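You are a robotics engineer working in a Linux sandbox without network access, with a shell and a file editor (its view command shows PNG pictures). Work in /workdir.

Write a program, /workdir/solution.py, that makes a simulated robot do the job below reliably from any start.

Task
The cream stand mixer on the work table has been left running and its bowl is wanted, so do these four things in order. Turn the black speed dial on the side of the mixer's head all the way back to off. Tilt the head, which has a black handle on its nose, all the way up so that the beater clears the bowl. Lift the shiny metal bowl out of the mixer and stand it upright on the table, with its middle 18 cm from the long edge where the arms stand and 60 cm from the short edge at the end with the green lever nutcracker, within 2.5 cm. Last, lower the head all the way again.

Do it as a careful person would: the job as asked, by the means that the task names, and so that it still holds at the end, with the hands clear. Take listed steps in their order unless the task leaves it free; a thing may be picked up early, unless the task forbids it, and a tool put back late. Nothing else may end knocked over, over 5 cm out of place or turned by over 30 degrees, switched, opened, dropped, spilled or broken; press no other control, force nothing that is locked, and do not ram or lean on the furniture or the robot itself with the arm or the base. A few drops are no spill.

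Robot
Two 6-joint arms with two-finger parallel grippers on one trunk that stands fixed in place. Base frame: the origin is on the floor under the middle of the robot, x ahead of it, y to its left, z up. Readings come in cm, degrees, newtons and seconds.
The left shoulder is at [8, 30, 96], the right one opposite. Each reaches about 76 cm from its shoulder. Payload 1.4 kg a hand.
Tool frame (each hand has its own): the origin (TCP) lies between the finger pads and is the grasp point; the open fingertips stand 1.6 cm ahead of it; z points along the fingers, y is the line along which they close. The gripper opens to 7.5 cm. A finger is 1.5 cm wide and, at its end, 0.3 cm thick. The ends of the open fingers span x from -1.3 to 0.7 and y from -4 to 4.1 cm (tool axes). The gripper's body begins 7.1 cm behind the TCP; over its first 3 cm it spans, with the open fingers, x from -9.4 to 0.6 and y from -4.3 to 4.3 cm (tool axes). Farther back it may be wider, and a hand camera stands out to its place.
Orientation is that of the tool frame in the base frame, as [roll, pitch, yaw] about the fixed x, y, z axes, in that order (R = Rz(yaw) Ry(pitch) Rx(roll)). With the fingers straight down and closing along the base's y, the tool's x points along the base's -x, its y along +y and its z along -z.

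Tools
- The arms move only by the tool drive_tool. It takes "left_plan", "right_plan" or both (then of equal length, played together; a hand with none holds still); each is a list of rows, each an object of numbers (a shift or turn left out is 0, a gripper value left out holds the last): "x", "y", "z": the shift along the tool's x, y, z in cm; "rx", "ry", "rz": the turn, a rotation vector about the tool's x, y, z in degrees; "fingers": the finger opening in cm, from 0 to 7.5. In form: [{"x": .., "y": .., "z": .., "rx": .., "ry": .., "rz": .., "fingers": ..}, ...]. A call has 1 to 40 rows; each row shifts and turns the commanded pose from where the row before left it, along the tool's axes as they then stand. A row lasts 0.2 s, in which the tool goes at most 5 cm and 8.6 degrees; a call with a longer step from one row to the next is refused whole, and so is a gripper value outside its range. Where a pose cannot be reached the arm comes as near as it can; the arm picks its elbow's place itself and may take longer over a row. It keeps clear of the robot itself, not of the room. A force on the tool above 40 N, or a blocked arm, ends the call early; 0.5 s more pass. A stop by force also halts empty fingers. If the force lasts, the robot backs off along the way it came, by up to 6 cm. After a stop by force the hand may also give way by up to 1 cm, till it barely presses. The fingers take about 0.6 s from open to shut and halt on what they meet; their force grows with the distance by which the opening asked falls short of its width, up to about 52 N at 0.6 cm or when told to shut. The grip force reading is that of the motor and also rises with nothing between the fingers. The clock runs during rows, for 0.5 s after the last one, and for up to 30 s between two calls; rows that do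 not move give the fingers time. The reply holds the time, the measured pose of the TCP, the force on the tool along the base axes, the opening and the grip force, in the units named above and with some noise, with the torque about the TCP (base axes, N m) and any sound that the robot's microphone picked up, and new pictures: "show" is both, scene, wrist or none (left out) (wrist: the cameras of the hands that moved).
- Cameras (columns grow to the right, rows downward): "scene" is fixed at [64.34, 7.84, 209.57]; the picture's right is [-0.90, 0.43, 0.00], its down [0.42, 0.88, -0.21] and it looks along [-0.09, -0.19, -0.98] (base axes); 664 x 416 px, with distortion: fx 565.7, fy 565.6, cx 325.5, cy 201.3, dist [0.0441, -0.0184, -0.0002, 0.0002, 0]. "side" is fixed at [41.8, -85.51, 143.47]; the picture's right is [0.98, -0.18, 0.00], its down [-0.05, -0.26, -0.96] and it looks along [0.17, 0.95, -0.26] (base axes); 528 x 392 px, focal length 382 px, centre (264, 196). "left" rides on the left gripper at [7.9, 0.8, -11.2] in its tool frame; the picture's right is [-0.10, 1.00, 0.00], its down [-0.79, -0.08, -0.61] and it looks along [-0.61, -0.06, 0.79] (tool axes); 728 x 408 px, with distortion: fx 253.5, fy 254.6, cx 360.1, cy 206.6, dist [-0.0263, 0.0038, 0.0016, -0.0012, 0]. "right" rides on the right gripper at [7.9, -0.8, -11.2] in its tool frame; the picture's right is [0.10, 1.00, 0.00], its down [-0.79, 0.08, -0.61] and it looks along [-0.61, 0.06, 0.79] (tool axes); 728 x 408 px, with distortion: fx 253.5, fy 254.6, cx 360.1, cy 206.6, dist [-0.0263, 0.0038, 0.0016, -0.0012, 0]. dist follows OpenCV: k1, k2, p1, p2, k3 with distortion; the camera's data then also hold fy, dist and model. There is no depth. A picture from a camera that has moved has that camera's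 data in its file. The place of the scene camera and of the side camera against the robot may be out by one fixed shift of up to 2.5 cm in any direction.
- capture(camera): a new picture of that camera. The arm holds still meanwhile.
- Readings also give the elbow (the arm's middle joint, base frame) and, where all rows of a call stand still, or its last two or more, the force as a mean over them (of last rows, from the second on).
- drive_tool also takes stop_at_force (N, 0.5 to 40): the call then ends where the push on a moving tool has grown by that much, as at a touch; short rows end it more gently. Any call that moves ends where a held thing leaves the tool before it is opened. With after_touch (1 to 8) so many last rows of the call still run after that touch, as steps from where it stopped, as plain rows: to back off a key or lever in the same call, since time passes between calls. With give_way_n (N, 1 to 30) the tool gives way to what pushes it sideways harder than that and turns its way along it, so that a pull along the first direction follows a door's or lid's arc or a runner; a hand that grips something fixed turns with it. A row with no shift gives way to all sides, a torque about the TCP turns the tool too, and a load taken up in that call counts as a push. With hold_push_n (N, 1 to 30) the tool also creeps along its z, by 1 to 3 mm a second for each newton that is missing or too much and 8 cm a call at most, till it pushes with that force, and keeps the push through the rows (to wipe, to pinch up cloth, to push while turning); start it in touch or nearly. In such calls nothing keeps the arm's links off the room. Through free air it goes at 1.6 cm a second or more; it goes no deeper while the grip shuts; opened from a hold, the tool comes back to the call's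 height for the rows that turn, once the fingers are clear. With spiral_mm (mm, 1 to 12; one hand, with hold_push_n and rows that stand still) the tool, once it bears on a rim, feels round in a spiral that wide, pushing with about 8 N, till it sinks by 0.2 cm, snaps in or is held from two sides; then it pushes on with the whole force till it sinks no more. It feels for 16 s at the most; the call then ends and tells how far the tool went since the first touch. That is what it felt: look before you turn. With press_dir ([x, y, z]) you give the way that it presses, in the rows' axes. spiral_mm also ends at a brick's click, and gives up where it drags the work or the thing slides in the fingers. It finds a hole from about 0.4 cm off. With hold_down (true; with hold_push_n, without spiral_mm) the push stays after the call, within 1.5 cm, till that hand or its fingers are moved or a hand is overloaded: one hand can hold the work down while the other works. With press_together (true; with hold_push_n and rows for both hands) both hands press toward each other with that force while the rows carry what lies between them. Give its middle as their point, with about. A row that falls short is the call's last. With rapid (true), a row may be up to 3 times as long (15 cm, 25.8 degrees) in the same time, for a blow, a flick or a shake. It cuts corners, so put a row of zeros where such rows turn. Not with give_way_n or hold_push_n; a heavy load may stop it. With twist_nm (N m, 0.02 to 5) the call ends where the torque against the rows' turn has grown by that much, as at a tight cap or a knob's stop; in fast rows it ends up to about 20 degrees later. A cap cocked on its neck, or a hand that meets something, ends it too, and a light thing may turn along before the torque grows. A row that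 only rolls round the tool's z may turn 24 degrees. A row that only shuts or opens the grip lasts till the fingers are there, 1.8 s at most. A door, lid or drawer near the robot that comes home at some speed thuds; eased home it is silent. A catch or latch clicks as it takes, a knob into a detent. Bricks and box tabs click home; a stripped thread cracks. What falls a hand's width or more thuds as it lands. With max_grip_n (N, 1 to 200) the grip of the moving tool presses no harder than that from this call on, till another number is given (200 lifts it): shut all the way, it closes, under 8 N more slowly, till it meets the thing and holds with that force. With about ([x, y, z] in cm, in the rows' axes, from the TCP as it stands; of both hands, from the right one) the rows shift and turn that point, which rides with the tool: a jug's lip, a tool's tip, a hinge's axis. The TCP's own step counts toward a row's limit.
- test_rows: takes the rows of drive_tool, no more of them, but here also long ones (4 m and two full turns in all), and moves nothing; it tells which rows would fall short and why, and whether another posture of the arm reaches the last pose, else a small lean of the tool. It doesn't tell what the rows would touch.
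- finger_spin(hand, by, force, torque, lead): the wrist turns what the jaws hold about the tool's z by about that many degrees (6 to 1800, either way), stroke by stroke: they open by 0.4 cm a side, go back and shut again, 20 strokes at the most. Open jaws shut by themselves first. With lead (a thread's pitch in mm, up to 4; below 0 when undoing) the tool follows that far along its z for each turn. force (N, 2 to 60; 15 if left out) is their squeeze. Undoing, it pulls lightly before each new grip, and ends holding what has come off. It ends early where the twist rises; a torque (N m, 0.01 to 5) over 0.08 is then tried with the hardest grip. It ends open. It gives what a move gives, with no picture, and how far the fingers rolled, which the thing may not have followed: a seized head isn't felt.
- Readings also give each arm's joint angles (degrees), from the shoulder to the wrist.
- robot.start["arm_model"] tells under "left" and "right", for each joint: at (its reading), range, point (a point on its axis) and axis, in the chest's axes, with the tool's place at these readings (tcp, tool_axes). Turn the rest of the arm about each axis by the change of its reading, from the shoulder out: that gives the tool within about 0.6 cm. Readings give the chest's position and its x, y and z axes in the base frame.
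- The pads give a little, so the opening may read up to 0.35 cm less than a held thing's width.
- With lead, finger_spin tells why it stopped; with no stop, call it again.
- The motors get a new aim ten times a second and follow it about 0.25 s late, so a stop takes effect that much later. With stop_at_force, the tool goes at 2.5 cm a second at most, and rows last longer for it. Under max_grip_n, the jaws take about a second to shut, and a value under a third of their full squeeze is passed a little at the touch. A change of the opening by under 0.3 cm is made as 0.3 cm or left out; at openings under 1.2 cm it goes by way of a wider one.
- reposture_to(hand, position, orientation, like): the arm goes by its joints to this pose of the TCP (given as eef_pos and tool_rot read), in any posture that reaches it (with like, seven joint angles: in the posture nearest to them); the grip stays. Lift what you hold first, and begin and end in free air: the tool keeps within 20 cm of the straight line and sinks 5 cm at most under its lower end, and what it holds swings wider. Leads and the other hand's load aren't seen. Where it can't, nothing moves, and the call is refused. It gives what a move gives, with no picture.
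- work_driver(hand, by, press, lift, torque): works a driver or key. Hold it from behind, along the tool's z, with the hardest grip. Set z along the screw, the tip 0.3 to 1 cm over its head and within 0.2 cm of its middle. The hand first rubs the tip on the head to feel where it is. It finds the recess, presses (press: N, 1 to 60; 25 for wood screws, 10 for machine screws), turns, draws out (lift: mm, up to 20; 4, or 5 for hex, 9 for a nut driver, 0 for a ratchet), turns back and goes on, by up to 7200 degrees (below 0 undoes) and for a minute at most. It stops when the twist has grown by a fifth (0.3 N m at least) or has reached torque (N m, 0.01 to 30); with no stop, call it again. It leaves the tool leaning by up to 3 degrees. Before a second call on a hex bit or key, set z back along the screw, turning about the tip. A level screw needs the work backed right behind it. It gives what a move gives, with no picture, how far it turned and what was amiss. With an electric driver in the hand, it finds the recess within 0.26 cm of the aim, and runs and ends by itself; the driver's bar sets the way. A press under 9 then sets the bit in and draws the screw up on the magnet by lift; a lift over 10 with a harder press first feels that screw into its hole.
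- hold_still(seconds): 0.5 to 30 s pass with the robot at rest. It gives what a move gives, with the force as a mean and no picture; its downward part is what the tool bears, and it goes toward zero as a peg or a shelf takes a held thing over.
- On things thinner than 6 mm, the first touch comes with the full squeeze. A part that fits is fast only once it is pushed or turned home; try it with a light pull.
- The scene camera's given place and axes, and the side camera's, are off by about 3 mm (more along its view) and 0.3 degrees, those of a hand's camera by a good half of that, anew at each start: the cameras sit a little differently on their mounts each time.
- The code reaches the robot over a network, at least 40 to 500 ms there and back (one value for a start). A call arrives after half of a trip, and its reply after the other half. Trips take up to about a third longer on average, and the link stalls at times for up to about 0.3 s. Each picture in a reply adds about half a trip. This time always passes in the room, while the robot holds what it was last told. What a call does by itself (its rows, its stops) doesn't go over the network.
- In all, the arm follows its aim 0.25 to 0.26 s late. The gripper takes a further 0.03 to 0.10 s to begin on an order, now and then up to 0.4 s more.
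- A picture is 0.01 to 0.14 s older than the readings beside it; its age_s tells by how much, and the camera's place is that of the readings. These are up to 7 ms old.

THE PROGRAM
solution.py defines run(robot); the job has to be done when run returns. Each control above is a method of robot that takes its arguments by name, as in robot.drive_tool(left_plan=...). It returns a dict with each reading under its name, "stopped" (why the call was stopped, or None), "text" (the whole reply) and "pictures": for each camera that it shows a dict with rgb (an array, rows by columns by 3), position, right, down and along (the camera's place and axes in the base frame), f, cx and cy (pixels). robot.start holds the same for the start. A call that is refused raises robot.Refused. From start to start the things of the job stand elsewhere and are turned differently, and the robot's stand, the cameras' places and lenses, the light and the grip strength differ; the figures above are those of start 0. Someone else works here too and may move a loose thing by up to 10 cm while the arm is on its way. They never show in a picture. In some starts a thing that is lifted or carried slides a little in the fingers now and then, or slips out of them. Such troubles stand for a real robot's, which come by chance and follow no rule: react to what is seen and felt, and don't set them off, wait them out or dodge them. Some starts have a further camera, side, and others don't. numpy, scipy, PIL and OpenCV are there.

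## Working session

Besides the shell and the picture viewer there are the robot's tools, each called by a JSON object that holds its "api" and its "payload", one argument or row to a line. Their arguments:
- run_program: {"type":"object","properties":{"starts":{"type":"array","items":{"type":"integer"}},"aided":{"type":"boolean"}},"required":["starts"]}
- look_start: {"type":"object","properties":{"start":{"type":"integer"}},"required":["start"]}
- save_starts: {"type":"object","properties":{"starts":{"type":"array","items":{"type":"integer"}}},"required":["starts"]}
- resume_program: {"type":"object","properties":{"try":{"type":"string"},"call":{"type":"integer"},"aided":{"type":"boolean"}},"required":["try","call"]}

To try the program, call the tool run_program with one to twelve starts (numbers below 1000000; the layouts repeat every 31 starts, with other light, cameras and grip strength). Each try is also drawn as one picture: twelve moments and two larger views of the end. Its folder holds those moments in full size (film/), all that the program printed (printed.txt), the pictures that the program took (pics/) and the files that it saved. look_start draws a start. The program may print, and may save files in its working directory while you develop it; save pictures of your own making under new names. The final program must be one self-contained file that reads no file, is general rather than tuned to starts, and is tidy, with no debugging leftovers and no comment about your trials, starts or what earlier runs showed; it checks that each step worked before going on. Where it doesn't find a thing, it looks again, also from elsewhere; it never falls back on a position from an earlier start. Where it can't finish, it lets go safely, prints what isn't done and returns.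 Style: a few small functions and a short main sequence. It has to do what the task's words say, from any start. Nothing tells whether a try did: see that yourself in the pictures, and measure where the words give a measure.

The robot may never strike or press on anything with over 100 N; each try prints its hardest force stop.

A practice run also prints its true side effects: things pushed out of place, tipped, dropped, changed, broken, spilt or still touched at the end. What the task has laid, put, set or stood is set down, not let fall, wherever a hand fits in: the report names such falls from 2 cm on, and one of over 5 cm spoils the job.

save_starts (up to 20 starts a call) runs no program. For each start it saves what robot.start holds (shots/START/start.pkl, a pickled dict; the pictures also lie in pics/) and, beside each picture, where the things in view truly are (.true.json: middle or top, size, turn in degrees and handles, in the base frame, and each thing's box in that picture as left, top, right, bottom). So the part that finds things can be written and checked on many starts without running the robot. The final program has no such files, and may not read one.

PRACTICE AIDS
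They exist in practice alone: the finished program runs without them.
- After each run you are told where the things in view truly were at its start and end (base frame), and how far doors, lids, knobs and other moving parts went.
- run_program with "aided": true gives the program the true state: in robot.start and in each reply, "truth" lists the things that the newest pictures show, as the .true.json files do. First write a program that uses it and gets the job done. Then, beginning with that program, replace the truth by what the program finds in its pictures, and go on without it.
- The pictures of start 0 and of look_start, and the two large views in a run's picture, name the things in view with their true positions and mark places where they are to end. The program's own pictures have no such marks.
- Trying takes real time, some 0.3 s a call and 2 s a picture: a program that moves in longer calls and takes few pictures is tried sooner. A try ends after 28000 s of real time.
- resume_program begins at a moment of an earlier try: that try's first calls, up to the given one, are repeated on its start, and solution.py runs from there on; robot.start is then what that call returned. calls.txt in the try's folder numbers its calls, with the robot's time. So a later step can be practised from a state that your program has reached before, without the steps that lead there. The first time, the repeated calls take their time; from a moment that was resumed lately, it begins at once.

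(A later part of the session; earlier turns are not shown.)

```bash
cd /workdir && cat src/a_vision.py src/b_arm.py
```

```text
"""Switch a stand mixer off, tilt its head up, stand its bowl on the table and lower the head.

The arms' readings are some degrees off and their joints are soft, so each grip is aimed
by matching the mixer's outline in the hand's own camera. Lengths are in cm, angles in
degrees, and poses are 4 x 4 matrices.
"""
from itertools import cycle

import cv2
import numpy as np
from numpy.linalg import inv, norm
from scipy.linalg import expm, logm
from scipy.spatial import ConvexHull
from scipy.spatial.transform import Rotation

X, Y, Z = np.eye(3)
RANDOM = np.random.default_rng(0)

# The mixer's frame: origin on the table under the bowl, x to the nose, y to the dial's side.
HINGE = np.array([-20.4, 0, 23.2])
DIAL = np.array([-15.5, 0, 28.8])
TILT_UP = 50
TABLE_HEIGHT = 80
FROM_LONG_EDGE, FROM_SHORT_EDGE = 18, 60


class Failure(Exception):
    """A step could not be done."""


def require(condition, trouble):
    if not condition:
        raise Failure(trouble)


# ---------------------------------------------------------------- poses

def shift(vector):
    pose = np.eye(4)
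    pose[:3, 3] = vector
    return pose


def turn(vector, about=(0, 0, 0)):
    """The turn by a rotation vector about a point."""
    pose = np.eye(4)
    pose[:3, :3] = Rotation.from_rotvec(vector, degrees=True).as_matrix()
    return shift(about) @ pose @ inv(shift(about))


def tool(position, yaw, dip, roll=0):
    """A hand that points along yaw, dip below the level; at roll 0 its camera is underneath."""
    return shift(position) @ turn(yaw * Z) @ turn((90 + dip) * Y) @ turn(roll * Z)


def rotation_of(pose):
    return Rotation.from_matrix(pose[:3, :3]).as_rotvec(degrees=True)


def yaw_of(pose):
    return np.degrees(np.arctan2(pose[1, 0], pose[0, 0]))


def apply(pose, points):
    return np.asarray(points) @ pose[:3, :3].T + pose[:3, 3]


def placed(pose, solids):
    return [apply(pose, solid) for solid in solids]


def grid(xs, ys, z):
    return np.stack(np.meshgrid(xs, ys, z, indexing="ij"), -1)[:, :, 0]


# ---------------------------------------------------------------- shapes: lists of convex solids

def slab(x0, x1, half_width, radius, z):
    """A level rectangle with rounded corners."""
    corner = [(radius * (1 - np.cos(a)), radius * (1 - np.sin(a))) for a in np.radians([0, 30, 60, 90])]
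    return np.array([(x, side * (half_width - dy), z)
                     for dx, dy in corner for x in (x0 + dx, x1 - dx) for side in (1, -1)])


def box(xs, ys, zs):
    return np.array([(x, y, z) for x in xs for y in ys for z in zs], float)


def lathe(*profile):
    """A solid that is round about z, from pairs of radius and height."""
    return np.array([(r * np.cos(a), r * np.sin(a), z)
                     for r, z in profile for a in np.radians(range(0, 360, 9))])


def wire(radius, *points):
    ball = np.array([radius * v / norm(v) for v in box(*[(-1, 0, 1)] * 3) if v.any()])
    return [np.vstack([a + ball, b + ball]) for a, b in zip(points, points[1:])]


def tilted(tilt):
    return turn(-tilt * Y, HINGE)


def dialled(angle):
    """The dial's frame: z points out of the head, y lies along the fin."""
    return shift(DIAL) @ turn(-90 * X) @ turn(-angle * Z)


STAND = [np.vstack([slab(-22.9, -12.4, 5.6, 1.8, 3.45), slab(-22.25, -12.8, 5.45, 1.8, 22.4)]),
         np.vstack([box((-24.4, 10.4), (-9.8, 9.8), (0.9, 2.05)), box((-21.7, 7.7), (-12.5, 12.5), (0.9, 2.05)),
                    box((-23.4, 9.4), (-8.8, 8.8), [3.45]), box((-20.7, 6.7), (-11.5, 11.5), [3.45])])]
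SHELL = np.vstack([slab(23.4, 30.9, 4.95, 0.7, 6.9), slab(22.95, 31.55, 5.9, 1.05, 6.15),
                   slab(22.9, 34.85, 6.25, 1, 1.95), slab(22.85, 34.95, 6.25, 1.15, -19.8),
                   slab(25.7, 34.75, 6, 0.95, -22.9), slab(27.1, 34.5, 4.7, 0.3, -24)])[:, ::-1]
VENTS = [box((x - 0.31, x + 0.31), (-4, 4), (34.85, 34.9)) for x in np.linspace(-19.92, -12.87, 6)]
HEAD = [SHELL, *VENTS, lathe((4.27, 20.6), (4.27, 24)),
        *wire(0.52, (6, 3.4, 28.8), (9.6, 3.35, 28.8), (9.6, -3.35, 28.8), (6, -3.4, 28.8)),
        *placed(dialled(0), [lathe((3.43, 6.15), (3.43, 6.25)), lathe((1.48, 6.2), (1.48, 7.6))])]
BOWL = [lathe((5.25, 1.45), (7.3, 2.95), (8.8, 4.95), (9.6, 7.95), (10, 10.95), (10, 15.05)), lathe((10, 15), (10, 15.05)),
        *wire(0.55, (0, 9.5, 13.25), (0, 11.9, 13.25), (0, 13, 12.1), (0, 13, 7.7), (0, 11.9, 6.55), (0, 8.5, 6.55))]
BOWL_MIDDLE = 0.85 * Y  # halfway between its middle with and without its handle
FOOT_RADIUS = 5
SEAT = shift(4.05 * Z)


def mixer_shape(tilt):
    return STAND + placed(tilted(tilt), HEAD)


def gripper(opening):
    finger = np.vstack([box((1, -1.5), (-0.25, 0.6), [1.9]), box((0.4, -6), (-0.4, 3.5), [-6.4]), [(0.7, 2, -3)]])
    finger = finger + opening / 2 * Y
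    return [finger, finger * (1, -1, 1), box((0.6, -9.4), (-5, 5), (-6.2, -12))]


# ---------------------------------------------------------------- seeing

class View:
    """A picture without distortion, with its edges sorted by direction."""
    DIRECTIONS = 12

    def __init__(self, picture, screens=()):
        self.screens = list(screens)
        self.pose = shift(picture["position"])
        self.pose[:3, :3] = Rotation.from_matrix(np.c_[picture["right"], picture["down"], picture["along"]]).as_matrix()
        self.lens = np.array([[picture["f"], 0, picture["cx"]],
                              [0, picture.get("fy", picture["f"]), picture["cy"]], [0, 0, 1]])
        self.size = picture["rgb"].shape[1::-1]
        maps = cv2.initUndistortRectifyMap(self.lens, np.array(picture.get("dist", [0] * 5), float), None,
                                           self.lens, self.size, cv2.CV_32F)
        self.image = cv2.remap(np.sqrt(picture["rgb"].astype(np.float32) + 4), *maps, cv2.INTER_CUBIC,
                               borderMode=cv2.BORDER_REPLICATE)
        smooth = cv2.GaussianBlur(self.image, (0, 0), 0.9)
        across, down = cv2.Sobel(smooth, -1, 1, 0) / 8, cv2.Sobel(smooth, -1, 0, 1) / 8
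        power = (across ** 2 + down ** 2).sum(2) + 1e-6
        peak = cv2.dilate(power, np.ones((5, 5)))
        ridge = power / peak * np.sqrt(peak) / (np.sqrt(peak) + 0.25) * peak / (peak + 0.01)
        self.edges = [np.float32(ridge * (((across * np.cos(a) + down * np.sin(a)) ** 2).sum(2) / power) ** 6)
                      for a in np.arange(self.DIRECTIONS) * np.pi / self.DIRECTIONS]

    def pixels(self, points):
        local = apply(inv(self.pose), points) @ self.lens.T
        return np.float32(local[..., :2] / np.maximum(local[..., 2:], 0.1))

    def colours(self, points):
        """The picture's colours at a grid of points."""
        return cv2.remap(self.image, self.pixels(points), None, cv2.INTER_LINEAR, borderMode=cv2.BORDER_REPLICATE)

    def outline(self, solids, screens=()):
        """Points along the solids' visible outlines, and the direction of the edge at each."""
        eye, ends = self.pose[:3, 3], []
        for solid in solids:
            faces = np.sort(ConvexHull(np.vstack([solid, eye])).simplices)
            ends.extend(solid[faces[faces[:, 2] == len(solid), :2]])
        a, b = np.swapaxes(ends, 0, 1)
        lengths = norm(np.cross(a - eye, b - eye), axis=1) / norm(a - eye, axis=1) / norm(b - eye, axis=1)
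        run = np.r_[0, np.cumsum(lengths) * self.lens[0, 0]]
        part, index = np.modf(np.interp(np.arange(0.5, run[-1], max(1, run[-1] / 700)), run, range(len(run))))
        a, b = a[index.astype(int)], b[index.astype(int)]
        points = a + part[:, None] * (b - a)
        pixels = self.pixels(points)
        seen = ((pixels > 3) & (pixels < np.array(self.size) - 4)).all(1)
        for solid in [*solids, *screens, *self.screens]:
            planes = ConvexHull(solid - eye).equations
            slope = (points - eye) @ planes[:, :3].T + 1e-9
            cuts = -(planes[:, 3] + 0.03) / slope
            leaves = np.minimum(np.where(slope > 0, cuts, 1).min(1), 1 - 0.5 / norm(points - eye, axis=1))
            seen &= np.where(slope < 0, cuts, 0).max(1) > leaves
        along = self.pixels(points + 0.1 * (b - a)) - pixels
        direction = np.round(np.arctan2(along[:, 0], -along[:, 1]) / np.pi * self.DIRECTIONS) % self.DIRECTIONS
        return points[seen], direction[seen].astype(int)

    def match(self, solids, pose, freedoms, screens=()):
        """The pose near the given one where the outline lies on edges best, and how well (0 to 1).

        Each freedom is a motion of the size by which the given pose may be wrong.
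        """
        twists = np.array([logm(motion).real for motion in freedoms])
        best, spread = np.zeros((1, len(twists))), np.eye(len(twists))
        for blur, counts in ((5, (5000, 1500, 1500)), (2.5, (800,) * 4), (1.2, (400,) * 6), (0.5, (200,) * 8)):
            motion = expm(np.tensordot(best[0], twists, 1))
            points, direction = self.outline(placed(motion @ pose, solids), screens)
            if len(points) < 15:
                return pose, 0
            slopes = np.array([(self.pixels(points + 0.01 * apply(twist, points)) - self.pixels(points)) / 0.01
                               for twist in twists]).reshape(len(twists), -1)
            local = inv(np.eye(len(twists)) * 4 + slopes @ slopes.T / len(points) / (0.6 * blur) ** 2)
            points = apply(inv(motion), points)
            maps = [cv2.GaussianBlur(edge, (0, 0), blur) - cv2.blur(edge, (31, 31)) for edge in self.edges]
            for count in counts:
                tries = best[RANDOM.integers(len(best), size=count)]
                tries = np.vstack([best, tries + RANDOM.multivariate_normal(0 * best[0], spread, count)])
                motions = expm(np.tensordot(tries, twists, 1))
                pixels = self.pixels(points @ motions[:, :3, :3].swapaxes(1, 2) + motions[:, None, :3, 3])
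                fit = sum(cv2.remap(maps[d], np.ascontiguousarray(pixels[:, direction == d]), None, cv2.INTER_LINEAR).sum(1)
                          for d in set(direction)) * np.hypot(1, blur) / len(points)
                order = np.argsort(0.002 * (tries ** 2).sum(1) - fit)[:count // 25]
                best, spread = tries[order], local
        return expm(np.tensordot(best.mean(0), twists, 1)) @ pose, fit[order[0]]


def loose(frame, lengths, angles):
    """Freedoms to shift along a frame's three axes and to turn about them; a size of 0 leaves one out."""
    motions = [make(vector) for make, sizes in ((shift, lengths), (turn, angles))
               for vector in np.eye(3) * sizes if vector.any()]
    return [frame @ motion @ inv(frame) for motion in motions]


def sliding(frame, length, angle):
    """The freedoms of a thing that stands on a level top."""
    return loose(frame, length * (X + Y), angle * Z)


def best_of(finds):
    return max(finds, key=lambda find: find[1])


# ---------------------------------------------------------------- moving

class Arm:
    """One arm: its commanded pose and its latest readings."""
    STICTION = np.array([0.12, 0.55, 0, 0.38, 0.2, 0.2, 0.1])  # degrees by which each joint stops short
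    SOFTNESS = 33 / np.array([80, 80, 80, 80, 13, 13, 13])  # degrees that each gives way, per N cm / degree
    LEAST_ELBOW = 23

    def __init__(self, robot, side):
        self.robot, self.side, self.reply = robot, side, robot.start
        self.model = robot.start["arm_model"][side]
        self.command = self.pose

    def reading(self, name):
        return np.array(self.reply[f"{self.side}_{name}"])

    @property
    def pose(self):
        pose = shift(self.reading("eef_pos"))
        pose[:3, :3] = Rotation.from_euler("xyz", self.reading("tool_rot"), degrees=True).as_matrix()
        return pose

    @property
    def opening(self):
        return self.reading("gripper_width")

    def kinematics(self, joints):
        """The tool's pose at these joint angles, and how it shifts and turns for a degree of each."""
        chain, axes = shift(self.robot.start["chest position"]), []
        for angle, point, axis in zip(joints - self.model["at"], self.model["point"], np.array(self.model["axis"])):
            axes.append((apply(chain, point), chain[:3, :3] @ axis))
            chain = chain @ turn(angle * axis, point)
        end = shift(self.model["tcp"])
        end[:3, :3] = Rotation.from_matrix(np.transpose(self.model["tool_axes"])).as_matrix()
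        pose = chain @ end
        return pose, np.array([[*np.radians(np.cross(axis, pose[:3, 3] - point)), *axis] for point, axis in axes]).T

    def joints_for(self, goal):
        """The joint angles that come nearest to a pose; its place counts more than its orientation."""
        joints, weights = self.reading("joint angles"), np.repeat([1, 0.15], 3)
        low, high = np.transpose(self.model["range"])
        margin = np.minimum(1.5, high - low)
        low[3] = self.LEAST_ELBOW - margin[3]
        for _ in range(60):
            pose, slopes = self.kinematics(joints)
            miss = weights * np.r_[goal[:3, 3] - pose[:3, 3], rotation_of(goal @ inv(pose))]
            slopes = weights[:, None] * slopes
            slopes *= np.where(miss @ slopes > 0, joints < high - margin, joints > low + margin)
            step = np.linalg.solve(slopes.T @ slopes + 1e-4 * (1 + 20 * norm(miss)) * np.eye(len(joints)), miss @ slopes)
            joints = np.clip(joints + step / max(1, abs(step).max() / 15), low + margin, high - margin)
            if abs(step).max() < 0.02:
                break
        return joints

    def drive(self, rows, **options):
        self.reply = self.robot.drive_tool(**{f"{self.side}_plan": rows}, **options)

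    def move(self, *poses, pace=1.0, **options):
        """Lead the commanded pose through the poses in straight lines, as near as the arm reaches."""
        rows = []
        for pose in poses:
            goal = self.kinematics(self.joints_for(pose))[0]
            way, swing = goal[:3, 3] - self.command[:3, 3], rotation_of(inv(self.command) @ goal)
            count = int(max(norm(way) / 3.5, norm(swing) / 8) / pace) + 1
            for _ in range(count):
                step = way @ self.command[:3, :3] / count
                rows.append(dict(zip(("x", "y", "z", "rx", "ry", "rz"), np.r_[step, swing / count].tolist())))
                self.command = self.command @ shift(step) @ turn(swing / count)
        for first in range(0, len(rows), 40):
            self.drive(rows[first:first + 40], **options)
            if self.reply["stopped"]:
                self.command = self.pose
                raise Failure(f"the {self.side} arm was stopped: {self.reply['stopped']}")

    def sag(self, joints, force, lever=(0, 0, 0)):
        """How far the joints' commands must lead for the hand to exert a force at a point of the tool frame."""
        pose, slopes = self.kinematics(joints)
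        return self.SOFTNESS * (np.r_[force, np.radians(np.cross(pose[:3, :3] @ lever, force))] @ slopes)

    def push(self, pose, force):
        """Go to a pose, or press toward it, with a force to spare."""
        joints = self.joints_for(pose)
        self.move(self.kinematics(joints + self.sag(joints, force))[0], pace=0.5)

    def lead(self, goal, retry=0, weight=0, lever=(0, 0, 0)):
        """Lead each joint past its goal by as much as its friction and a weight at the lever's end hold it back.

        A retry adds to the lead what was still missing. Returns by how much the lever's end is off.
        """
        wanted, joints = self.joints_for(goal), self.joints_for(self.pose)
        sag, way = self.sag(wanted, weight * Z, lever), np.sign(wanted - joints)
        lead = self.joints_for(self.command) - joints - sag
        past = way * np.maximum(self.STICTION * (1 + weight / 4), way * lead if retry else 0)
        self.move(self.kinematics(wanted + sag + np.where(abs(wanted - joints) > 0.12, past, lead))[0], pace=0.35)
        return apply(self.pose - goal, lever)

    def settle(self, goal, tolerance):
        for retry in range(4):
            if norm(self.lead(goal, retry)) < tolerance:
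                return

    def grip(self, opening, force=200):
        self.drive([{"fingers": opening}, {}], max_grip_n=force)

    def view(self):
        picture = self.robot.capture(camera=self.side)["pictures"][self.side]
        return View(picture, placed(self.pose, gripper(self.opening)))
```

```bash
cd /workdir && cat src/c_find.py src/dbg.py; cat sm.py mk.sh pr.sh pr2.sh
```

```text
# ---------------------------------------------------------------- finding

def find_mixer(view):
    """The mixer's pose, from the pale top of its head with the dark vents, and how well it fits."""
    x, y, _ = np.moveaxis(grid(np.arange(-26, 9, 0.35), np.arange(-8.4, 8.5, 0.35), 0), -1, 0)
    pattern = (abs(x + 9) < 14.5) & (abs(y) < 6)
    for vent in VENTS:
        pattern &= (abs(x - vent[:, 0].mean()) > 0.35) | (abs(y) > 4)
    finds, field = [], grid(*[np.arange(-65, 65, 0.35)] * 2, 0)
    for yaw in range(0, 360, 5):
        frame = shift([70, 0, TABLE_HEIGHT]) @ turn(yaw * Z)
        blue = view.colours(apply(frame, field + VENTS[0][0, 2] * Z))[..., 2]
        _, likeness, _, (column, row) = cv2.minMaxLoc(cv2.matchTemplate(blue, np.float32(pattern), cv2.TM_CCOEFF_NORMED))
        finds.append((frame @ shift(field[row, column] - (x[0, 0], y[0, 0], 0)), likeness))
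    guess = best_of(finds)[0]
    return view.match(mixer_shape(0) + placed(SEAT, BOWL), guess, loose(guess, 1.5, 3 * Z))


def find_edge(view, frame, distances, half_span):
    """The first long edge on the table as one goes along the frame's x, as a frame whose x crosses it."""
    frames = [frame @ turn(angle * Z) for angle in np.arange(-12, 12, 0.25)]
    field = grid(distances, np.arange(-half_span, half_span), 0)
    brightness = np.array([view.colours(apply(turned, field)).sum(2) for turned in frames])
    steps = abs(np.median(brightness[:, 4:] - brightness[:, :-4], axis=2))
    strong = np.flatnonzero(steps.max(0) > 3)
    require(len(strong), "an edge of the table is not in sight")
    steps = steps[:, :strong[0] + 8]
    angle, index = np.unravel_index(steps.argmax(), steps.shape)
    return frames[angle] @ shift(distances[index + 2] * X)


def find_goal(view, mixer):
    """The place for the bowl, in the mixer's frame."""
    table = mixer @ turn(-yaw_of(mixer) * Z)
    long_edge = find_edge(view, table @ shift(35 * Y) @ turn(180 * Z), np.arange(8, 45, 0.2), 18)
    short_edge = find_edge(view, long_edge @ shift(-FROM_LONG_EDGE * X) @ turn(-90 * Z), np.arange(0, 100, 0.2), 12)
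    end = view.colours(apply(short_edge, grid(np.arange(-30.0, 0), np.arange(-65.0, 15), 0)))
    require((end[..., 1] > end[..., 0] + 0.7).sum() >= 30, "the green nutcracker is not in sight at this end of the table")
    normals = np.array([long_edge[:3, 0], short_edge[:3, 0], mixer[:3, 2]])
    points = np.array([long_edge[:3, 3], short_edge[:3, 3], mixer[:3, 3]])
    return apply(inv(mixer), np.linalg.solve(normals, (normals * points).sum(1) - (FROM_LONG_EDGE, FROM_SHORT_EDGE, 0)))


def read_dial(view, mixer):
    """The dial's angle from off, by the white pointer on its black fin."""
    x, y, _ = np.moveaxis(grid(np.arange(-7, 8) / 20, np.arange(-27, 28) / 20, 0), -1, 0)
    pattern = cv2.GaussianBlur(np.float32((abs(x) < 0.13) & (abs(y + 0.8) < 0.42)), (0, 0), 1.2)
    field = grid(np.arange(-14, 15) / 20, np.arange(-34, 35) / 20, 8.85)
    return best_of((angle, cv2.matchTemplate(view.colours(apply(mixer @ dialled(angle), field)).sum(2), pattern,
                                             cv2.TM_CCOEFF_NORMED).max()) for angle in range(-15, 136))


# ---- debug
import pickle,time,re
np.set_printoptions(precision=2,suppress=True,linewidth=200)
_S={}
def _tr(r):
    o=[]
    T={t['name']:t for t in r.get('truth',[])}
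    if 'stand mixer head' in T:
        t=T['stand mixer head'];_S['M']=shift(np.r_[np.array(t['pivot'][:2])+[-14.4,14.4],80])@turn(135*Z);o.append(f"head {t['now']}")
    if 'stand mixer speed dial' in T and T['stand mixer speed dial']['now']>.3: o.append(f"dial {T['stand mixer speed dial']['now']}")
    if 'mixer bowl' in T and 'M' in _S:
        t=T['mixer bowl'];a=np.radians(t['yaw']);c=(inv(_S['M'])@shift(t['centre'])@turn((t['yaw']-90)*Z)@turn(t['tilt']*(t['tilt']>5)*X)@shift([0,-1.77,-7.55]))[:3,3]
        if norm(c-4.05*Z)>.2: o.append(f"bowl {c.round(1)} yaw {t['yaw']+135} tilt {t['tilt']}")
    if 'work table' in T and 'M' in _S and 'g' not in _S:
        _S['G']=np.array(T['work table']['top'])+[-25,55,0];_S['g']=apply(inv(_S['M']),np.array(T['work table']['top'])+[-25,55,0]);o.append(f"goal {_S['g']}")
    return '; '.join(o)
class Spy:
    def __init__(s,robot):
        s._r=robot;s.start=robot.start;s.Refused=robot.Refused;s.last=robot.start;s.n=0
        print('start',_tr(robot.start))
        for c in robot.start.get('pictures',{}): s._log(c,robot.start)
    def _log(s,c,r):
        with open('log.pk','ab') as f: pickle.dump((s.n,c,dict(pictures={c:r['pictures'][c]},truth=r.get('truth',[])),{k:v for k,v in s.last.items() if k not in('pictures',)}),f)
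    def capture(s,camera):
        r=s._r.capture(camera=camera);s.n+=1;s._log(camera,r)
        print(f'  [{s.n}] pic',camera,_tr(r));return r
    def __getattr__(s,k):
        def f(**a):
            r=getattr(s._r,k)(**a);s.n+=1
            if 'right_eef_pos' in r: s.last=r
            return r
        return f
_drive=Arm.drive
def _d(s,rows,**k):
    _drive(s,rows,**k);r=s.reply;p=s.pose
    print(f'  [{s.robot.n}]',s.side[0],round(r['t']),'at',p[:3,3].round(1),'err',(p[:3,3]-s.command[:3,3]).round(1),rotation_of(p@inv(s.command)).round().astype(int),'F',s.reading('force').round().astype(int),'w',s.opening,'q',np.delete(s.reading('joint angles'),2).round().astype(int),r['stopped'] or '',*[l for l in r['text'].split('\n') if not l.startswith(('left_','right_','chest','t:')) and 'joints allow' not in l])
Arm.drive=_d
_match=View.match
def _m(s,solids,pose,*a,**k):
    F,sc=_match(s,solids,pose,*a,**k);print('    match',len(solids),F[:3,3].round(1),'d',(F[:3,3]-pose[:3,3]).round(1),rotation_of(F@inv(pose)).round(1),'fit',round(float(sc),3))
    with open('match.pk','ab') as f: pickle.dump((_S['r'].n,solids,pose,a,k,F,sc),f)
    return F,sc
View.match=_m
_run=run
def run(robot):
    _S['r']=Spy(robot)
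    try: _run(_S['r'])
    except Exception:
        import traceback;print('CRASH',traceback.format_exc())
    r=robot.capture(camera='left');T={t['name']:t for t in r.get('truth',[])+robot.capture(camera='scene').get('truth',[])}
    if 'mixer bowl' in T:
        t=T['mixer bowl'];a=np.radians(t['yaw']);c=np.array(t['centre'][:2]);g=_S.get('G',np.zeros(3))[:2]
        print('END',_tr(r),'ERR',round(norm(c-g),1),round(norm(c-[1.77*np.cos(a),1.77*np.sin(a)]-g),1))
    print('\n'*3000,end='')
def _wrap(ns,name,fmt):
    f=getattr(ns,name) if ns else globals()[name]
    def g(*a,**k):
        r=f(*a,**k);print(name.upper(),*fmt(r,*a));return r
    setattr(ns,name,g) if ns else globals().__setitem__(name,g)
_wrap(None,'find_goal',lambda r,*a:[r])
_wrap(None,'read_dial',lambda r,*a:r)
_wrap(Job,'watch_tilt',lambda r,*a:[round(r,1)])
_wrap(Job,'watch_bowl',lambda r,j:[j.bowl[:3,3].round(1),round(yaw_of(j.bowl),1),'miss',r.round(1)])
_wrap(None,'draw_upright',lambda r,j:[j.bowl[:3,3].round(1),round(yaw_of(j.bowl)),_tr(j.robot.capture(camera='left'))])
_wrap(None,'set_down',lambda r,j,b:['asked',b[:3,3].round(1),'felt',(j.carrier.true_pose@inv(BOWL_GRIP))[:3,3].round(1)])
_wrap(Hand,'take_hold',lambda r,j,g,*a:[j.side,(inv(g)@j.true_pose)[:3,3],rotation_of(inv(g)@j.true_pose).round(),j.opening,j.reading('gripper_force')])
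_ji=Job.__init__
def _j(s,r): _ji(s,r);_S['job']=s
Job.__init__=_j
_d2=Arm.drive
def _d3(s,rows,**k):
    _d2(s,rows,**k);j=_S['job']
    with open('state.pk','ab') as f: pickle.dump((s.robot.n,{k:v for k,v in vars(j).items() if k not in('robot','right','left','carrier','lookouts')},[(a.command,a.offset,a.skew,a.close,{k:v for k,v in a.reply.items() if k!='pictures'}) for a in (j.right,j.left)]),f)
Arm.drive=_d3
import sys,glob,re
for d in sorted(glob.glob(f'/workdir/runs/{sys.argv[1]}*'),key=lambda d:int(d.split('start')[1])):
    t=re.sub(r' +',' ',open(d+'/printed.txt',errors='ignore').read())
    f=lambda p:re.findall(p,t)
    fits=[float(x) for x in f(r'pic right.*\n match 22.*fit (\S+)')]
    print(d.split('start')[-1],'dial',*[f'{int(a)}/{float(b):.2f}' for a,b in f(r'READ_DIAL (\S+) (\S+)')],'grips',*[a+b for a,b in f(r'TAKE_HOLD (.).*\] (\S+) \S+')],'minfit',min(fits or [0]),min(f(r'pic left.*\n match 7.*fit (\S+)')[1:] or [0]),'miss',*f(r'WATCH_BOWL.*miss (\S+)')[1:],'top',*f(r'Done: tilt(?:.*\n){1,3}?.*head ([\d.]+)'),'t',f(r'\] [lr] (\d+) at')[-1],'|',*f(r'END (.*)'))
    for l in f(r'(?:Trouble|Not done|CRASH|.*heard: (?!click)).*'): print('     ',l[:200])
#!/bin/bash
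cat src/[a-z]_*.py "$@" > solution.py; python3 -c "import solution"
#!/bin/bash
sed -E 's/ +/ /g; s/\[ /[/g; s/ \]/]/g; s/([0-9]\.[0-9]{3})[0-9]+/\1/g' runs/$1/printed.txt | grep -av "^ *$"
#!/bin/bash
./pr.sh $1 | sed -E 's/ q \[[^]]*\]//; s/match ([0-9]+) \[[^]]*\]/m\1/; s/ head [0-9.-]+;//' | cut -c1-150
```

{"api": "run_program", "payload": {
  "starts": [25,28,29,30,31,32,34,35,37,38,40,41],
  "aided": true
}}

```text
start 25: the program ran to its end; ended at 261 s after 127 calls; force stops 0; side effects: none; picture: runs/026_start25/film.png
truly, at the start (base frame, cm): stand mixer speed dial middle [69.9, -18.1, 108.8], turned to 60.0 degrees (shut 0.0, open 120.0); stand mixer head middle [69.8, -7.6, 108.6], turned to -0.0 degrees (shut 0.0, open 50.0); mixer bowl middle [62.8, -3.2, 91.6], turned -135.0 degrees; work table top [90.0, -35.0, 80.0], turned -90.0 degrees; stand mixer beater middle [64.1, -2.0, 93.1], turned to 2952.6 degrees (shut 0.0, open 180.0); stand mixer middle [69.0, -6.9, 91.2], turned -135.0 degrees; daisy head middle [80.5, 32.6, 80.7], turned -50.0 degrees; daisy head middle [82.0, 19.6, 80.7], turned 30.0 degrees
truly, at the end (base frame, cm): stand mixer speed dial middle [69.9, -18.1, 108.8], turned to 0.0 degrees (shut 0.0, open 120.0); stand mixer head middle [69.8, -7.6, 108.6], turned to -0.0 degrees (shut 0.0, open 50.0); mixer bowl middle [63.8, 18.9, 87.5], turned -150.0 degrees; work table top [90.0, -35.0, 80.0], turned -90.0 degrees; stand mixer beater middle [64.1, -1.9, 93.1], turned to 20377.2 degrees (shut 0.0, open 180.0); stand mixer middle [69.0, -6.9, 91.2], turned -135.0 degrees
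truly, parts that move: stand mixer speed dial turns from 0 (shut) to 120 (open) degrees: 60 at the start, -0 to 60 on the way, 0 at the end; stand mixer head turns from 0 (shut) to 50 (open) degrees: -0 at the start, -0 to 50 on the way, -0 at the end; stand mixer beater turns from 0 (shut) to 180 (open) degrees: 2952.6 at the start, 2952.6 to 20377.2 on the way, 20377.2 at the end; typewriter Z key slides from 0 (shut) to 12 (open) mm: -0 at the start, -0 to -0 on the way, -0 at the end; typewriter A key slides from 0 (shut) to 12 (open) mm: -0 at the start, -0 to -0 on the way, -0 at the end; typewriter Q key slides from 0 (shut) to 12 (open) mm: -0 at the start, -0 to -0 on the way, -0 at the end

start 28: the program ran to its end; ended at 210 s after 128 calls; force stops 0; side effects: none; picture: runs/026_start28/film.png
truly, at the start (base frame, cm): stand mixer speed dial middle [69.9, -19.6, 108.8], turned to 60.0 degrees (shut 0.0, open 120.0); stand mixer head middle [69.8, -9.1, 108.6], turned to -0.0 degrees (shut 0.0, open 50.0); mixer bowl middle [62.8, -4.7, 91.6], turned -135.0 degrees; work table top [90.0, -35.0, 80.0], turned -90.0 degrees; stand mixer beater middle [64.1, -3.5, 93.1], turned to 2952.6 degrees (shut 0.0, open 180.0); stand mixer middle [69.0, -8.4, 91.2], turned -135.0 degrees; daisy head middle [80.5, 31.1, 80.7], turned -50.0 degrees; daisy head middle [82.0, 18.1, 80.7], turned 30.0 degrees
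truly, at the end (base frame, cm): stand mixer speed dial middle [69.9, -19.6, 108.8], turned to 0.0 degrees (shut 0.0, open 120.0); stand mixer head middle [69.8, -9.1, 108.6], turned to -0.0 degrees (shut 0.0, open 50.0); mixer bowl middle [64.6, 18.4, 87.5], turned -149.0 degrees; work table top [90.0, -35.0, 80.0], turned -90.0 degrees; stand mixer beater middle [64.1, -3.4, 93.1], turned to 17511.6 degrees (shut 0.0, open 180.0); stand mixer middle [69.0, -8.4, 91.2], turned -135.0 degrees
truly, parts that move: stand mixer speed dial turns from 0 (shut) to 120 (open) degrees: 60 at the start, -0 to 60 on the way, 0 at the end; stand mixer head turns from 0 (shut) to 50 (open) degrees: -0 at the start, -0 to 50 on the way, -0 at the end; stand mixer beater turns from 0 (shut) to 180 (open) degrees: 2952.6 at the start, 2952.6 to 17511.6 on the way, 17511.6 at the end; typewriter Z key slides from 0 (shut) to 12 (open) mm: -0 at the start, -0 to -0 on the way, -0 at the end; typewriter A key slides from 0 (shut) to 12 (open) mm: -0 at the start, -0 to -0 on the way, -0 at the end; typewriter Q key slides from 0 (shut) to 12 (open) mm: -0 at the start, -0 to -0 on the way, -0 at the end; typewriter X key slides from 0 (shut) to 12 (open) mm: -0 at the start, -0 to -0 on the way, -0 at the end; typewriter 1 key slides from 0 (shut) to 12 (open) mm: -0 at the start, -0 to -0 on the way, -0 at the end

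start 29: the program ran to its end; ended at 207 s after 124 calls; force stops 0; side effects: none; picture: runs/026_start29/film.png
truly, at the start (base frame, cm): stand mixer speed dial middle [69.9, -18.0, 108.8], turned to 60.0 degrees (shut 0.0, open 120.0); stand mixer head middle [69.8, -7.5, 108.6], turned to -0.0 degrees (shut 0.0, open 50.0); mixer bowl middle [62.8, -3.1, 91.6], turned -135.0 degrees; work table top [90.0, -35.0, 80.0], turned -90.0 degrees; stand mixer middle [69.0, -6.8, 91.2], turned -135.0 degrees; daisy head middle [80.5, 32.7, 80.7], turned -50.0 degrees; daisy head middle [82.0, 19.7, 80.7], turned 30.0 degrees
truly, at the end (base frame, cm): stand mixer speed dial middle [69.9, -18.0, 108.8], turned to 0.0 degrees (shut 0.0, open 120.0); stand mixer head middle [69.8, -7.5, 108.6], turned to -0.0 degrees (shut 0.0, open 50.0); mixer bowl middle [63.4, 18.8, 87.5], turned -149.0 degrees; work table top [90.0, -35.0, 80.0], turned -90.0 degrees; stand mixer beater middle [64.1, -1.8, 93.1], turned to 17446.8 degrees (shut 0.0, open 180.0); stand mixer middle [69.0, -6.8, 91.2], turned -135.0 degrees
truly, parts that move: stand mixer speed dial turns from 0 (shut) to 120 (open) degrees: 60 at the start, -0 to 60.2 on the way, 0 at the end; stand mixer head turns from 0 (shut) to 50 (open) degrees: -0 at the start, -0 to 50 on the way, -0 at the end; stand mixer beater turns from 0 (shut) to 180 (open) degrees: 9907.8 at the start, 9907.8 to 17446.8 on the way, 17446.8 at the end; typewriter Z key slides from 0 (shut) to 12 (open) mm: -0 at the start, -0 to -0 on the way, -0 at the end; typewriter A key slides from 0 (shut) to 12 (open) mm: -0 at the start, -0 to -0 on the way, -0 at the end; typewriter Q key slides from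 0 (shut) to 12 (open) mm: -0 at the start, -0 to -0 on the way, -0 at the end

start 30: the program ran to its end; ended at 203 s after 128 calls; force stops 0; side effects: none; picture: runs/026_start30/film.png
truly, at the start (base frame, cm): stand mixer speed dial middle [69.9, -18.0, 108.8], turned to 60.0 degrees (shut 0.0, open 120.0); stand mixer head middle [69.8, -7.5, 108.6], turned to -0.0 degrees (shut 0.0, open 50.0); mixer bowl middle [62.8, -3.1, 91.6], turned -135.0 degrees; stand mixer beater middle [64.1, -1.9, 93.1], turned to 2952.6 degrees (shut 0.0, open 180.0); stand mixer middle [69.0, -6.8, 91.2], turned -135.0 degrees; daisy head middle [80.5, 32.7, 80.7], turned -50.0 degrees; daisy head middle [82.0, 19.7, 80.7], turned 30.0 degrees
truly, at the end (base frame, cm): stand mixer speed dial middle [69.9, -18.0, 108.8], turned to 0.0 degrees (shut 0.0, open 120.0); stand mixer head middle [69.8, -7.5, 108.6], turned to -0.0 degrees (shut 0.0, open 50.0); mixer bowl middle [64.5, 18.8, 87.5], turned -150.0 degrees; stand mixer beater middle [64.1, -1.9, 93.1], turned to 17670.0 degrees (shut 0.0, open 180.0); stand mixer middle [69.0, -6.8, 91.2], turned -135.0 degrees
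truly, parts that move: stand mixer speed dial turns from 0 (shut) to 120 (open) degrees: 60 at the start, -0 to 60 on the way, 0 at the end; stand mixer head turns from 0 (shut) to 50 (open) degrees: -0 at the start, -0 to 50 on the way, -0 at the end; stand mixer beater turns from 0 (shut) to 180 (open) degrees: 2952.6 at the start, 2952.6 to 17670 on the way, 17670 at the end; typewriter Z key slides from 0 (shut) to 12 (open) mm: -0 at the start, -0 to -0 on the way, -0 at the end

start 31: the program ran to its end; ended at 244 s after 122 calls; force stops 0; side effects: none; picture: runs/026_start31/film.png
truly, at the start (base frame, cm): stand mixer speed dial middle [69.9, -28.8, 108.8], turned to 60.0 degrees (shut 0.0, open 120.0); stand mixer head middle [69.8, -18.3, 108.6], turned to -0.0 degrees (shut 0.0, open 50.0); mixer bowl middle [62.8, -13.9, 91.6], turned -135.0 degrees; work table top [90.0, -45.0, 80.0], turned -90.0 degrees; stand mixer beater middle [64.1, -12.7, 93.1], turned to 2952.6 degrees (shut 0.0, open 180.0); stand mixer middle [69.0, -17.6, 91.2], turned -135.0 degrees; daisy head middle [80.5, 21.9, 80.7], turned -50.0 degrees; daisy head middle [84.0, 28.4, 80.7], turned -90.0 degrees
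truly, at the end (base frame, cm): stand mixer speed dial middle [69.9, -28.8, 108.8], turned to 0.0 degrees (shut 0.0, open 120.0); stand mixer head middle [69.8, -18.3, 108.6], turned to -0.0 degrees (shut 0.0, open 50.0); mixer bowl middle [64.0, 9.3, 87.5], turned -152.0 degrees; work table top [90.0, -45.0, 80.0], turned -90.0 degrees; stand mixer beater middle [64.1, -12.6, 93.1], turned to 20082.0 degrees (shut 0.0, open 180.0); stand mixer middle [69.0, -17.6, 91.2], turned -135.0 degrees
truly, parts that move: stand mixer speed dial turns from 0 (shut) to 120 (open) degrees: 60 at the start, -0 to 60.1 on the way, 0 at the end; stand mixer head turns from 0 (shut) to 50 (open) degrees: -0 at the start, -0 to 50 on the way, -0 at the end; stand mixer beater turns from 0 (shut) to 180 (open) degrees: 2952.6 at the start, 2952.6 to 20082 on the way, 20082 at the end; typewriter Z key slides from 0 (shut) to 12 (open) mm: -0 at the start, -0 to -0 on the way, -0 at the end; typewriter A key slides from 0 (shut) to 12 (open) mm: -0 at the start, -0 to -0 on the way, -0 at the end; typewriter Q key slides from 0 (shut) to 12 (open) mm: -0 at the start, -0 to -0 on the way, -0 at the end

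start 32: the program ran to its end; ended at 233 s after 124 calls; force stops 0; side effects: none; picture: runs/026_start32/film.png
truly, at the start (base frame, cm): stand mixer speed dial middle [69.9, -20.4, 108.8], turned to 60.0 degrees (shut 0.0, open 120.0); stand mixer head middle [69.8, -9.9, 108.6], turned to -0.0 degrees (shut 0.0, open 50.0); mixer bowl middle [62.8, -5.5, 91.6], turned -135.0 degrees; work table top [90.0, -35.0, 80.0], turned -90.0 degrees; stand mixer beater middle [64.1, -4.3, 93.1], turned to 2967.0 degrees (shut 0.0, open 180.0); stand mixer middle [69.0, -9.2, 91.2], turned -135.0 degrees; daisy head middle [80.5, 30.3, 80.7], turned -50.0 degrees; daisy head middle [82.0, 17.3, 80.7], turned 30.0 degrees
truly, at the end (base frame, cm): stand mixer speed dial middle [69.7, -20.0, 108.8], turned to 0.0 degrees (shut 0.0, open 120.0); stand mixer head middle [69.9, -9.6, 108.6], turned to -0.0 degrees (shut 0.0, open 50.0); mixer bowl middle [64.3, 19.2, 87.5], turned -152.0 degrees; work table top [90.0, -35.0, 80.0], turned -90.0 degrees; stand mixer beater middle [64.3, -3.8, 93.1], turned to 19174.8 degrees (shut 0.0, open 180.0); stand mixer middle [69.1, -8.8, 91.2], turned -136.0 degrees
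truly, parts that move: stand mixer speed dial turns from 0 (shut) to 120 (open) degrees: 60 at the start, -0 to 60.1 on the way, 0 at the end; stand mixer head turns from 0 (shut) to 50 (open) degrees: -0 at the start, -0 to 50 on the way, -0 at the end; stand mixer beater turns from 0 (shut) to 180 (open) degrees: 2967 at the start, 2967 to 19174.8 on the way, 19174.8 at the end; typewriter Z key slides from 0 (shut) to 12 (open) mm: -0 at the start, -0 to -0 on the way, -0 at the end; typewriter A key slides from 0 (shut) to 12 (open) mm: -0 at the start, -0 to -0 on the way, -0 at the end; typewriter Q key slides from 0 (shut) to 12 (open) mm: -0 at the start, -0 to -0 on the way, -0 at the end; typewriter 1 key slides from 0 (shut) to 12 (open) mm: -0 at the start, -0 to -0 on the way, -0 at the end; typewriter W key slides from 0 (shut) to 12 (open) mm: -0 at the start, -0 to -0 on the way, -0 at the end

start 34: the program ran to its end; ended at 242 s after 127 calls; force stops 0; side effects: none; picture: runs/026_start34/film.png
truly, at the start (base frame, cm): stand mixer speed dial middle [69.9, -29.8, 108.8], turned to 60.0 degrees (shut 0.0, open 120.0); stand mixer head middle [69.8, -19.3, 108.6], turned to -0.0 degrees (shut 0.0, open 50.0); mixer bowl middle [62.8, -14.9, 91.6], turned -135.0 degrees; stand mixer beater middle [64.1, -13.7, 93.1], turned to 2952.6 degrees (shut 0.0, open 180.0); stand mixer middle [69.0, -18.6, 91.2], turned -135.0 degrees; daisy head middle [80.5, 20.9, 80.7], turned -50.0 degrees; daisy head middle [84.0, 27.4, 80.7], turned -90.0 degrees
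truly, at the end (base frame, cm): stand mixer speed dial middle [69.9, -29.8, 108.8], turned to 0.0 degrees (shut 0.0, open 120.0); stand mixer head middle [69.8, -19.3, 108.6], turned to -0.0 degrees (shut 0.0, open 50.0); mixer bowl middle [64.1, 19.9, 87.5], turned -150.0 degrees; stand mixer beater middle [64.1, -13.7, 93.1], turned to 19117.2 degrees (shut 0.0, open 180.0); stand mixer middle [69.0, -18.6, 91.2], turned -135.0 degrees
truly, parts that move: stand mixer speed dial turns from 0 (shut) to 120 (open) degrees: 60 at the start, -0 to 60.3 on the way, 0 at the end; stand mixer head turns from 0 (shut) to 50 (open) degrees: -0 at the start, -0 to 50 on the way, -0 at the end; stand mixer beater turns from 0 (shut) to 180 (open) degrees: 2952.6 at the start, 2952.6 to 19117.2 on the way, 19117.2 at the end; typewriter Z key slides from 0 (shut) to 12 (open) mm: -0 at the start, -0 to -0 on the way, -0 at the end; typewriter A key slides from 0 (shut) to 12 (open) mm: -0 at the start, -0 to -0 on the way, -0 at the end; typewriter X key slides from 0 (shut) to 12 (open) mm: -0 at the start, -0 to -0 on the way, -0 at the end; typewriter S key slides from 0 (shut) to 12 (open) mm: -0 at the start, -0 to -0 on the way, -0 at the end; typewriter Q key slides from 0 (shut) to 12 (open) mm: -0 at the start, -0 to -0 on the way, -0 at the end

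start 35: the program ran to its end; ended at 253 s after 128 calls; force stops 0; side effects: none; picture: runs/026_start35/film.png
truly, at the start (base frame, cm): stand mixer speed dial middle [69.9, -30.1, 108.8], turned to 60.0 degrees (shut 0.0, open 120.0); stand mixer head middle [69.8, -19.6, 108.6], turned to -0.0 degrees (shut 0.0, open 50.0); mixer bowl middle [62.8, -15.2, 91.6], turned -135.0 degrees; work table top [90.0, -35.0, 80.0], turned -90.0 degrees; stand mixer beater middle [64.1, -14.0, 93.1], turned to 2952.6 degrees (shut 0.0, open 180.0); stand mixer middle [69.0, -18.9, 91.2], turned -135.0 degrees; daisy head middle [80.5, 20.6, 80.7], turned -50.0 degrees; daisy head middle [84.0, 27.1, 80.7], turned -90.0 degrees
truly, at the end (base frame, cm): stand mixer speed dial middle [69.9, -30.0, 108.8], turned to 0.0 degrees (shut 0.0, open 120.0); stand mixer head middle [69.8, -19.6, 108.6], turned to -0.0 degrees (shut 0.0, open 50.0); mixer bowl middle [64.4, 19.3, 87.5], turned -149.0 degrees; work table top [90.0, -35.0, 80.0], turned -90.0 degrees; stand mixer beater middle [64.1, -13.9, 93.1], turned to 20449.2 degrees (shut 0.0, open 180.0); stand mixer middle [69.0, -18.9, 91.2], turned -135.0 degrees
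truly, parts that move: stand mixer speed dial turns from 0 (shut) to 120 (open) degrees: 60 at the start, -0 to 60.2 on the way, 0 at the end; stand mixer head turns from 0 (shut) to 50 (open) degrees: -0 at the start, -0 to 50 on the way, -0 at the end; stand mixer beater turns from 0 (shut) to 180 (open) degrees: 2952.6 at the start, 2952.6 to 20449.2 on the way, 20449.2 at the end; typewriter Z key slides from 0 (shut) to 12 (open) mm: -0 at the start, -0 to -0 on the way, -0 at the end; typewriter X key slides from 0 (shut) to 12 (open) mm: -0 at the start, -0 to -0 on the way, -0 at the end; typewriter A key slides from 0 (shut) to 12 (open) mm: -0 at the start, -0 to -0 on the way, -0 at the end; typewriter S key slides from 0 (shut) to 12 (open) mm: -0 at the start, -0 to -0 on the way, -0 at the end; typewriter C key slides from 0 (shut) to 12 (open) mm: -0 at the start, -0 to -0 on the way, -0 at the end

start 37: the program ran to its end; ended at 218 s after 131 calls; force stops 0; side effects: none; picture: runs/026_start37/film.png
truly, at the start (base frame, cm): stand mixer speed dial middle [69.9, -34.4, 108.8], turned to 60.0 degrees (shut 0.0, open 120.0); stand mixer head middle [69.8, -23.9, 108.6], turned to -0.0 degrees (shut 0.0, open 50.0); mixer bowl middle [62.8, -19.5, 91.6], turned -135.0 degrees; work table top [90.0, -40.0, 80.0], turned -90.0 degrees; stand mixer beater middle [64.1, -18.3, 93.1], turned to 2952.6 degrees (shut 0.0, open 180.0); stand mixer middle [69.0, -23.2, 91.2], turned -135.0 degrees; daisy head middle [80.5, 16.3, 80.7], turned -50.0 degrees
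truly, at the end (base frame, cm): stand mixer speed dial middle [69.9, -34.4, 108.8], turned to 0.0 degrees (shut 0.0, open 120.0); stand mixer head middle [69.8, -23.9, 108.6], turned to -0.0 degrees (shut 0.0, open 50.0); mixer bowl middle [64.2, 14.4, 87.5], turned -148.0 degrees; work table top [90.0, -40.0, 80.0], turned -90.0 degrees; stand mixer beater middle [64.1, -18.2, 93.1], turned to 17554.8 degrees (shut 0.0, open 180.0); stand mixer middle [69.0, -23.2, 91.2], turned -135.0 degrees
truly, parts that move: stand mixer speed dial turns from 0 (shut) to 120 (open) degrees: 60 at the start, -0 to 60.1 on the way, 0 at the end; stand mixer head turns from 0 (shut) to 50 (open) degrees: -0 at the start, -0 to 50 on the way, -0 at the end; stand mixer beater turns from 0 (shut) to 180 (open) degrees: 2952.6 at the start, 2952.6 to 17554.8 on the way, 17554.8 at the end; typewriter Z key slides from 0 (shut) to 12 (open) mm: -0 at the start, -0 to -0 on the way, -0 at the end; typewriter A key slides from 0 (shut) to 12 (open) mm: -0 at the start, -0 to -0 on the way, -0 at the end; typewriter X key slides from 0 (shut) to 12 (open) mm: -0 at the start, -0 to -0 on the way, -0 at the end; typewriter S key slides from 0 (shut) to 12 (open) mm: -0 at the start, -0 to -0 on the way, -0 at the end; typewriter C key slides from 0 (shut) to 12 (open) mm: -0 at the start, -0 to -0 on the way, -0 at the end

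start 38: the program ran to its end; ended at 293 s after 177 calls; force stops 0; side effects: none; picture: runs/026_start38/film.png
truly, at the start (base frame, cm): stand mixer speed dial middle [69.9, -19.1, 108.8], turned to 60.0 degrees (shut 0.0, open 120.0); stand mixer head middle [69.8, -8.6, 108.6], turned to -0.0 degrees (shut 0.0, open 50.0); mixer bowl middle [62.8, -4.2, 91.6], turned -135.0 degrees; work table top [90.0, -35.0, 80.0], turned -90.0 degrees; stand mixer beater middle [64.1, -3.0, 93.1], turned to 2952.6 degrees (shut 0.0, open 180.0); stand mixer middle [69.0, -7.9, 91.2], turned -135.0 degrees; daisy head middle [80.5, 31.6, 80.7], turned -50.0 degrees; daisy head middle [82.0, 18.6, 80.7], turned 30.0 degrees
truly, at the end (base frame, cm): stand mixer speed dial middle [69.9, -19.1, 108.8], turned to 0.0 degrees (shut 0.0, open 120.0); stand mixer head middle [69.8, -8.6, 108.6], turned to -0.0 degrees (shut 0.0, open 50.0); mixer bowl middle [64.1, 19.0, 87.5], turned -148.0 degrees; work table top [90.0, -35.0, 80.0], turned -90.0 degrees; stand mixer beater middle [64.1, -2.9, 93.1], turned to 17893.2 degrees (shut 0.0, open 180.0); stand mixer middle [69.0, -7.9, 91.2], turned -135.0 degrees
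truly, parts that move: stand mixer speed dial turns from 0 (shut) to 120 (open) degrees: 60 at the start, -0 to 60 on the way, 0 at the end; stand mixer head turns from 0 (shut) to 50 (open) degrees: -0 at the start, -0 to 50 on the way, -0 at the end; stand mixer beater turns from 0 (shut) to 180 (open) degrees: 2952.6 at the start, 2952.6 to 17893.2 on the way, 17893.2 at the end; typewriter Z key slides from 0 (shut) to 12 (open) mm: -0 at the start, -0 to -0 on the way, -0 at the end; typewriter A key slides from 0 (shut) to 12 (open) mm: -0 at the start, -0 to -0 on the way, -0 at the end; typewriter X key slides from 0 (shut) to 12 (open) mm: -0 at the start, -0 to -0 on the way, -0 at the end

start 40: the program ran to its end; ended at 201 s after 121 calls; force stops 0; side effects: none; picture: runs/026_start40/film.png
truly, at the start (base frame, cm): stand mixer speed dial middle [69.9, -20.6, 108.8], turned to 60.0 degrees (shut 0.0, open 120.0); stand mixer head middle [69.8, -10.1, 108.6], turned to -0.0 degrees (shut 0.0, open 50.0); mixer bowl middle [62.8, -5.7, 91.6], turned -135.0 degrees; stand mixer beater middle [64.1, -4.5, 93.1], turned to 2952.6 degrees (shut 0.0, open 180.0); stand mixer middle [69.0, -9.4, 91.2], turned -135.0 degrees; daisy head middle [80.5, 30.1, 80.7], turned -50.0 degrees; daisy head middle [82.0, 17.1, 80.7], turned 30.0 degrees
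truly, at the end (base frame, cm): stand mixer speed dial middle [69.9, -20.6, 108.8], turned to 0.0 degrees (shut 0.0, open 120.0); stand mixer head middle [69.8, -10.1, 108.6], turned to -0.0 degrees (shut 0.0, open 50.0); mixer bowl middle [63.9, 17.6, 87.5], turned -151.0 degrees; stand mixer beater middle [64.1, -4.4, 93.1], turned to 18246.0 degrees (shut 0.0, open 180.0); stand mixer middle [69.0, -9.4, 91.2], turned -135.0 degrees
truly, parts that move: stand mixer speed dial turns from 0 (shut) to 120 (open) degrees: 60 at the start, -0 to 60.1 on the way, 0 at the end; stand mixer head turns from 0 (shut) to 50 (open) degrees: -0 at the start, -0 to 50 on the way, -0 at the end; stand mixer beater turns from 0 (shut) to 180 (open) degrees: 2952.6 at the start, 2952.6 to 18246 on the way, 18246 at the end; typewriter Z key slides from 0 (shut) to 12 (open) mm: -0 at the start, -0 to -0 on the way, -0 at the end; typewriter A key slides from 0 (shut) to 12 (open) mm: -0 at the start, -0 to -0 on the way, -0 at the end; typewriter X key slides from 0 (shut) to 12 (open) mm: -0 at the start, -0 to -0 on the way, -0 at the end; typewriter S key slides from 0 (shut) to 12 (open) mm: -0 at the start, -0 to -0 on the way, -0 at the end; typewriter C key slides from 0 (shut) to 12 (open) mm: -0 at the start, -0 to -0 on the way, -0 at the end

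start 41: the program ran to its end; ended at 218 s after 125 calls; force stops 0; side effects: none; picture: runs/026_start41/film.png
truly, at the start (base frame, cm): stand mixer speed dial middle [69.9, -34.1, 108.8], turned to 60.0 degrees (shut 0.0, open 120.0); stand mixer head middle [69.8, -23.6, 108.6], turned to -0.0 degrees (shut 0.0, open 50.0); mixer bowl middle [62.8, -19.2, 91.6], turned -135.0 degrees; stand mixer beater middle [64.1, -18.0, 93.1], turned to 2952.6 degrees (shut 0.0, open 180.0); stand mixer middle [69.0, -22.9, 91.2], turned -135.0 degrees; daisy head middle [80.5, 16.6, 80.7], turned -50.0 degrees
truly, at the end (base frame, cm): stand mixer speed dial middle [69.9, -34.1, 108.8], turned to 0.0 degrees (shut 0.0, open 120.0); stand mixer head middle [69.8, -23.6, 108.6], turned to -0.0 degrees (shut 0.0, open 50.0); mixer bowl middle [64.0, 14.1, 87.5], turned -150.0 degrees; stand mixer beater middle [64.1, -17.9, 93.1], turned to 18159.6 degrees (shut 0.0, open 180.0); stand mixer middle [69.0, -22.9, 91.2], turned -135.0 degrees
truly, parts that move: stand mixer speed dial turns from 0 (shut) to 120 (open) degrees: 60 at the start, -0 to 60.1 on the way, 0 at the end; stand mixer head turns from 0 (shut) to 50 (open) degrees: -0 at the start, -0 to 50 on the way, -0 at the end; stand mixer beater turns from 0 (shut) to 180 (open) degrees: 2952.6 at the start, 2952.6 to 18159.6 on the way, 18159.6 at the end; typewriter Z key slides from 0 (shut) to 12 (open) mm: -0 at the start, -0 to -0 on the way, -0 at the end; typewriter A key slides from 0 (shut) to 12 (open) mm: -0 at the start, -0 to -0 on the way, -0 at the end; typewriter X key slides from 0 (shut) to 12 (open) mm: -0 at the start, -0 to -0 on the way, -0 at the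 end; typewriter S key slides from 0 (shut) to 12 (open) mm: -0 at the start, -0 to -0 on the way, -0 at the end; typewriter Q key slides from 0 (shut) to 12 (open) mm: -0 at the start, -0 to -0 on the way, -0 at the end
```

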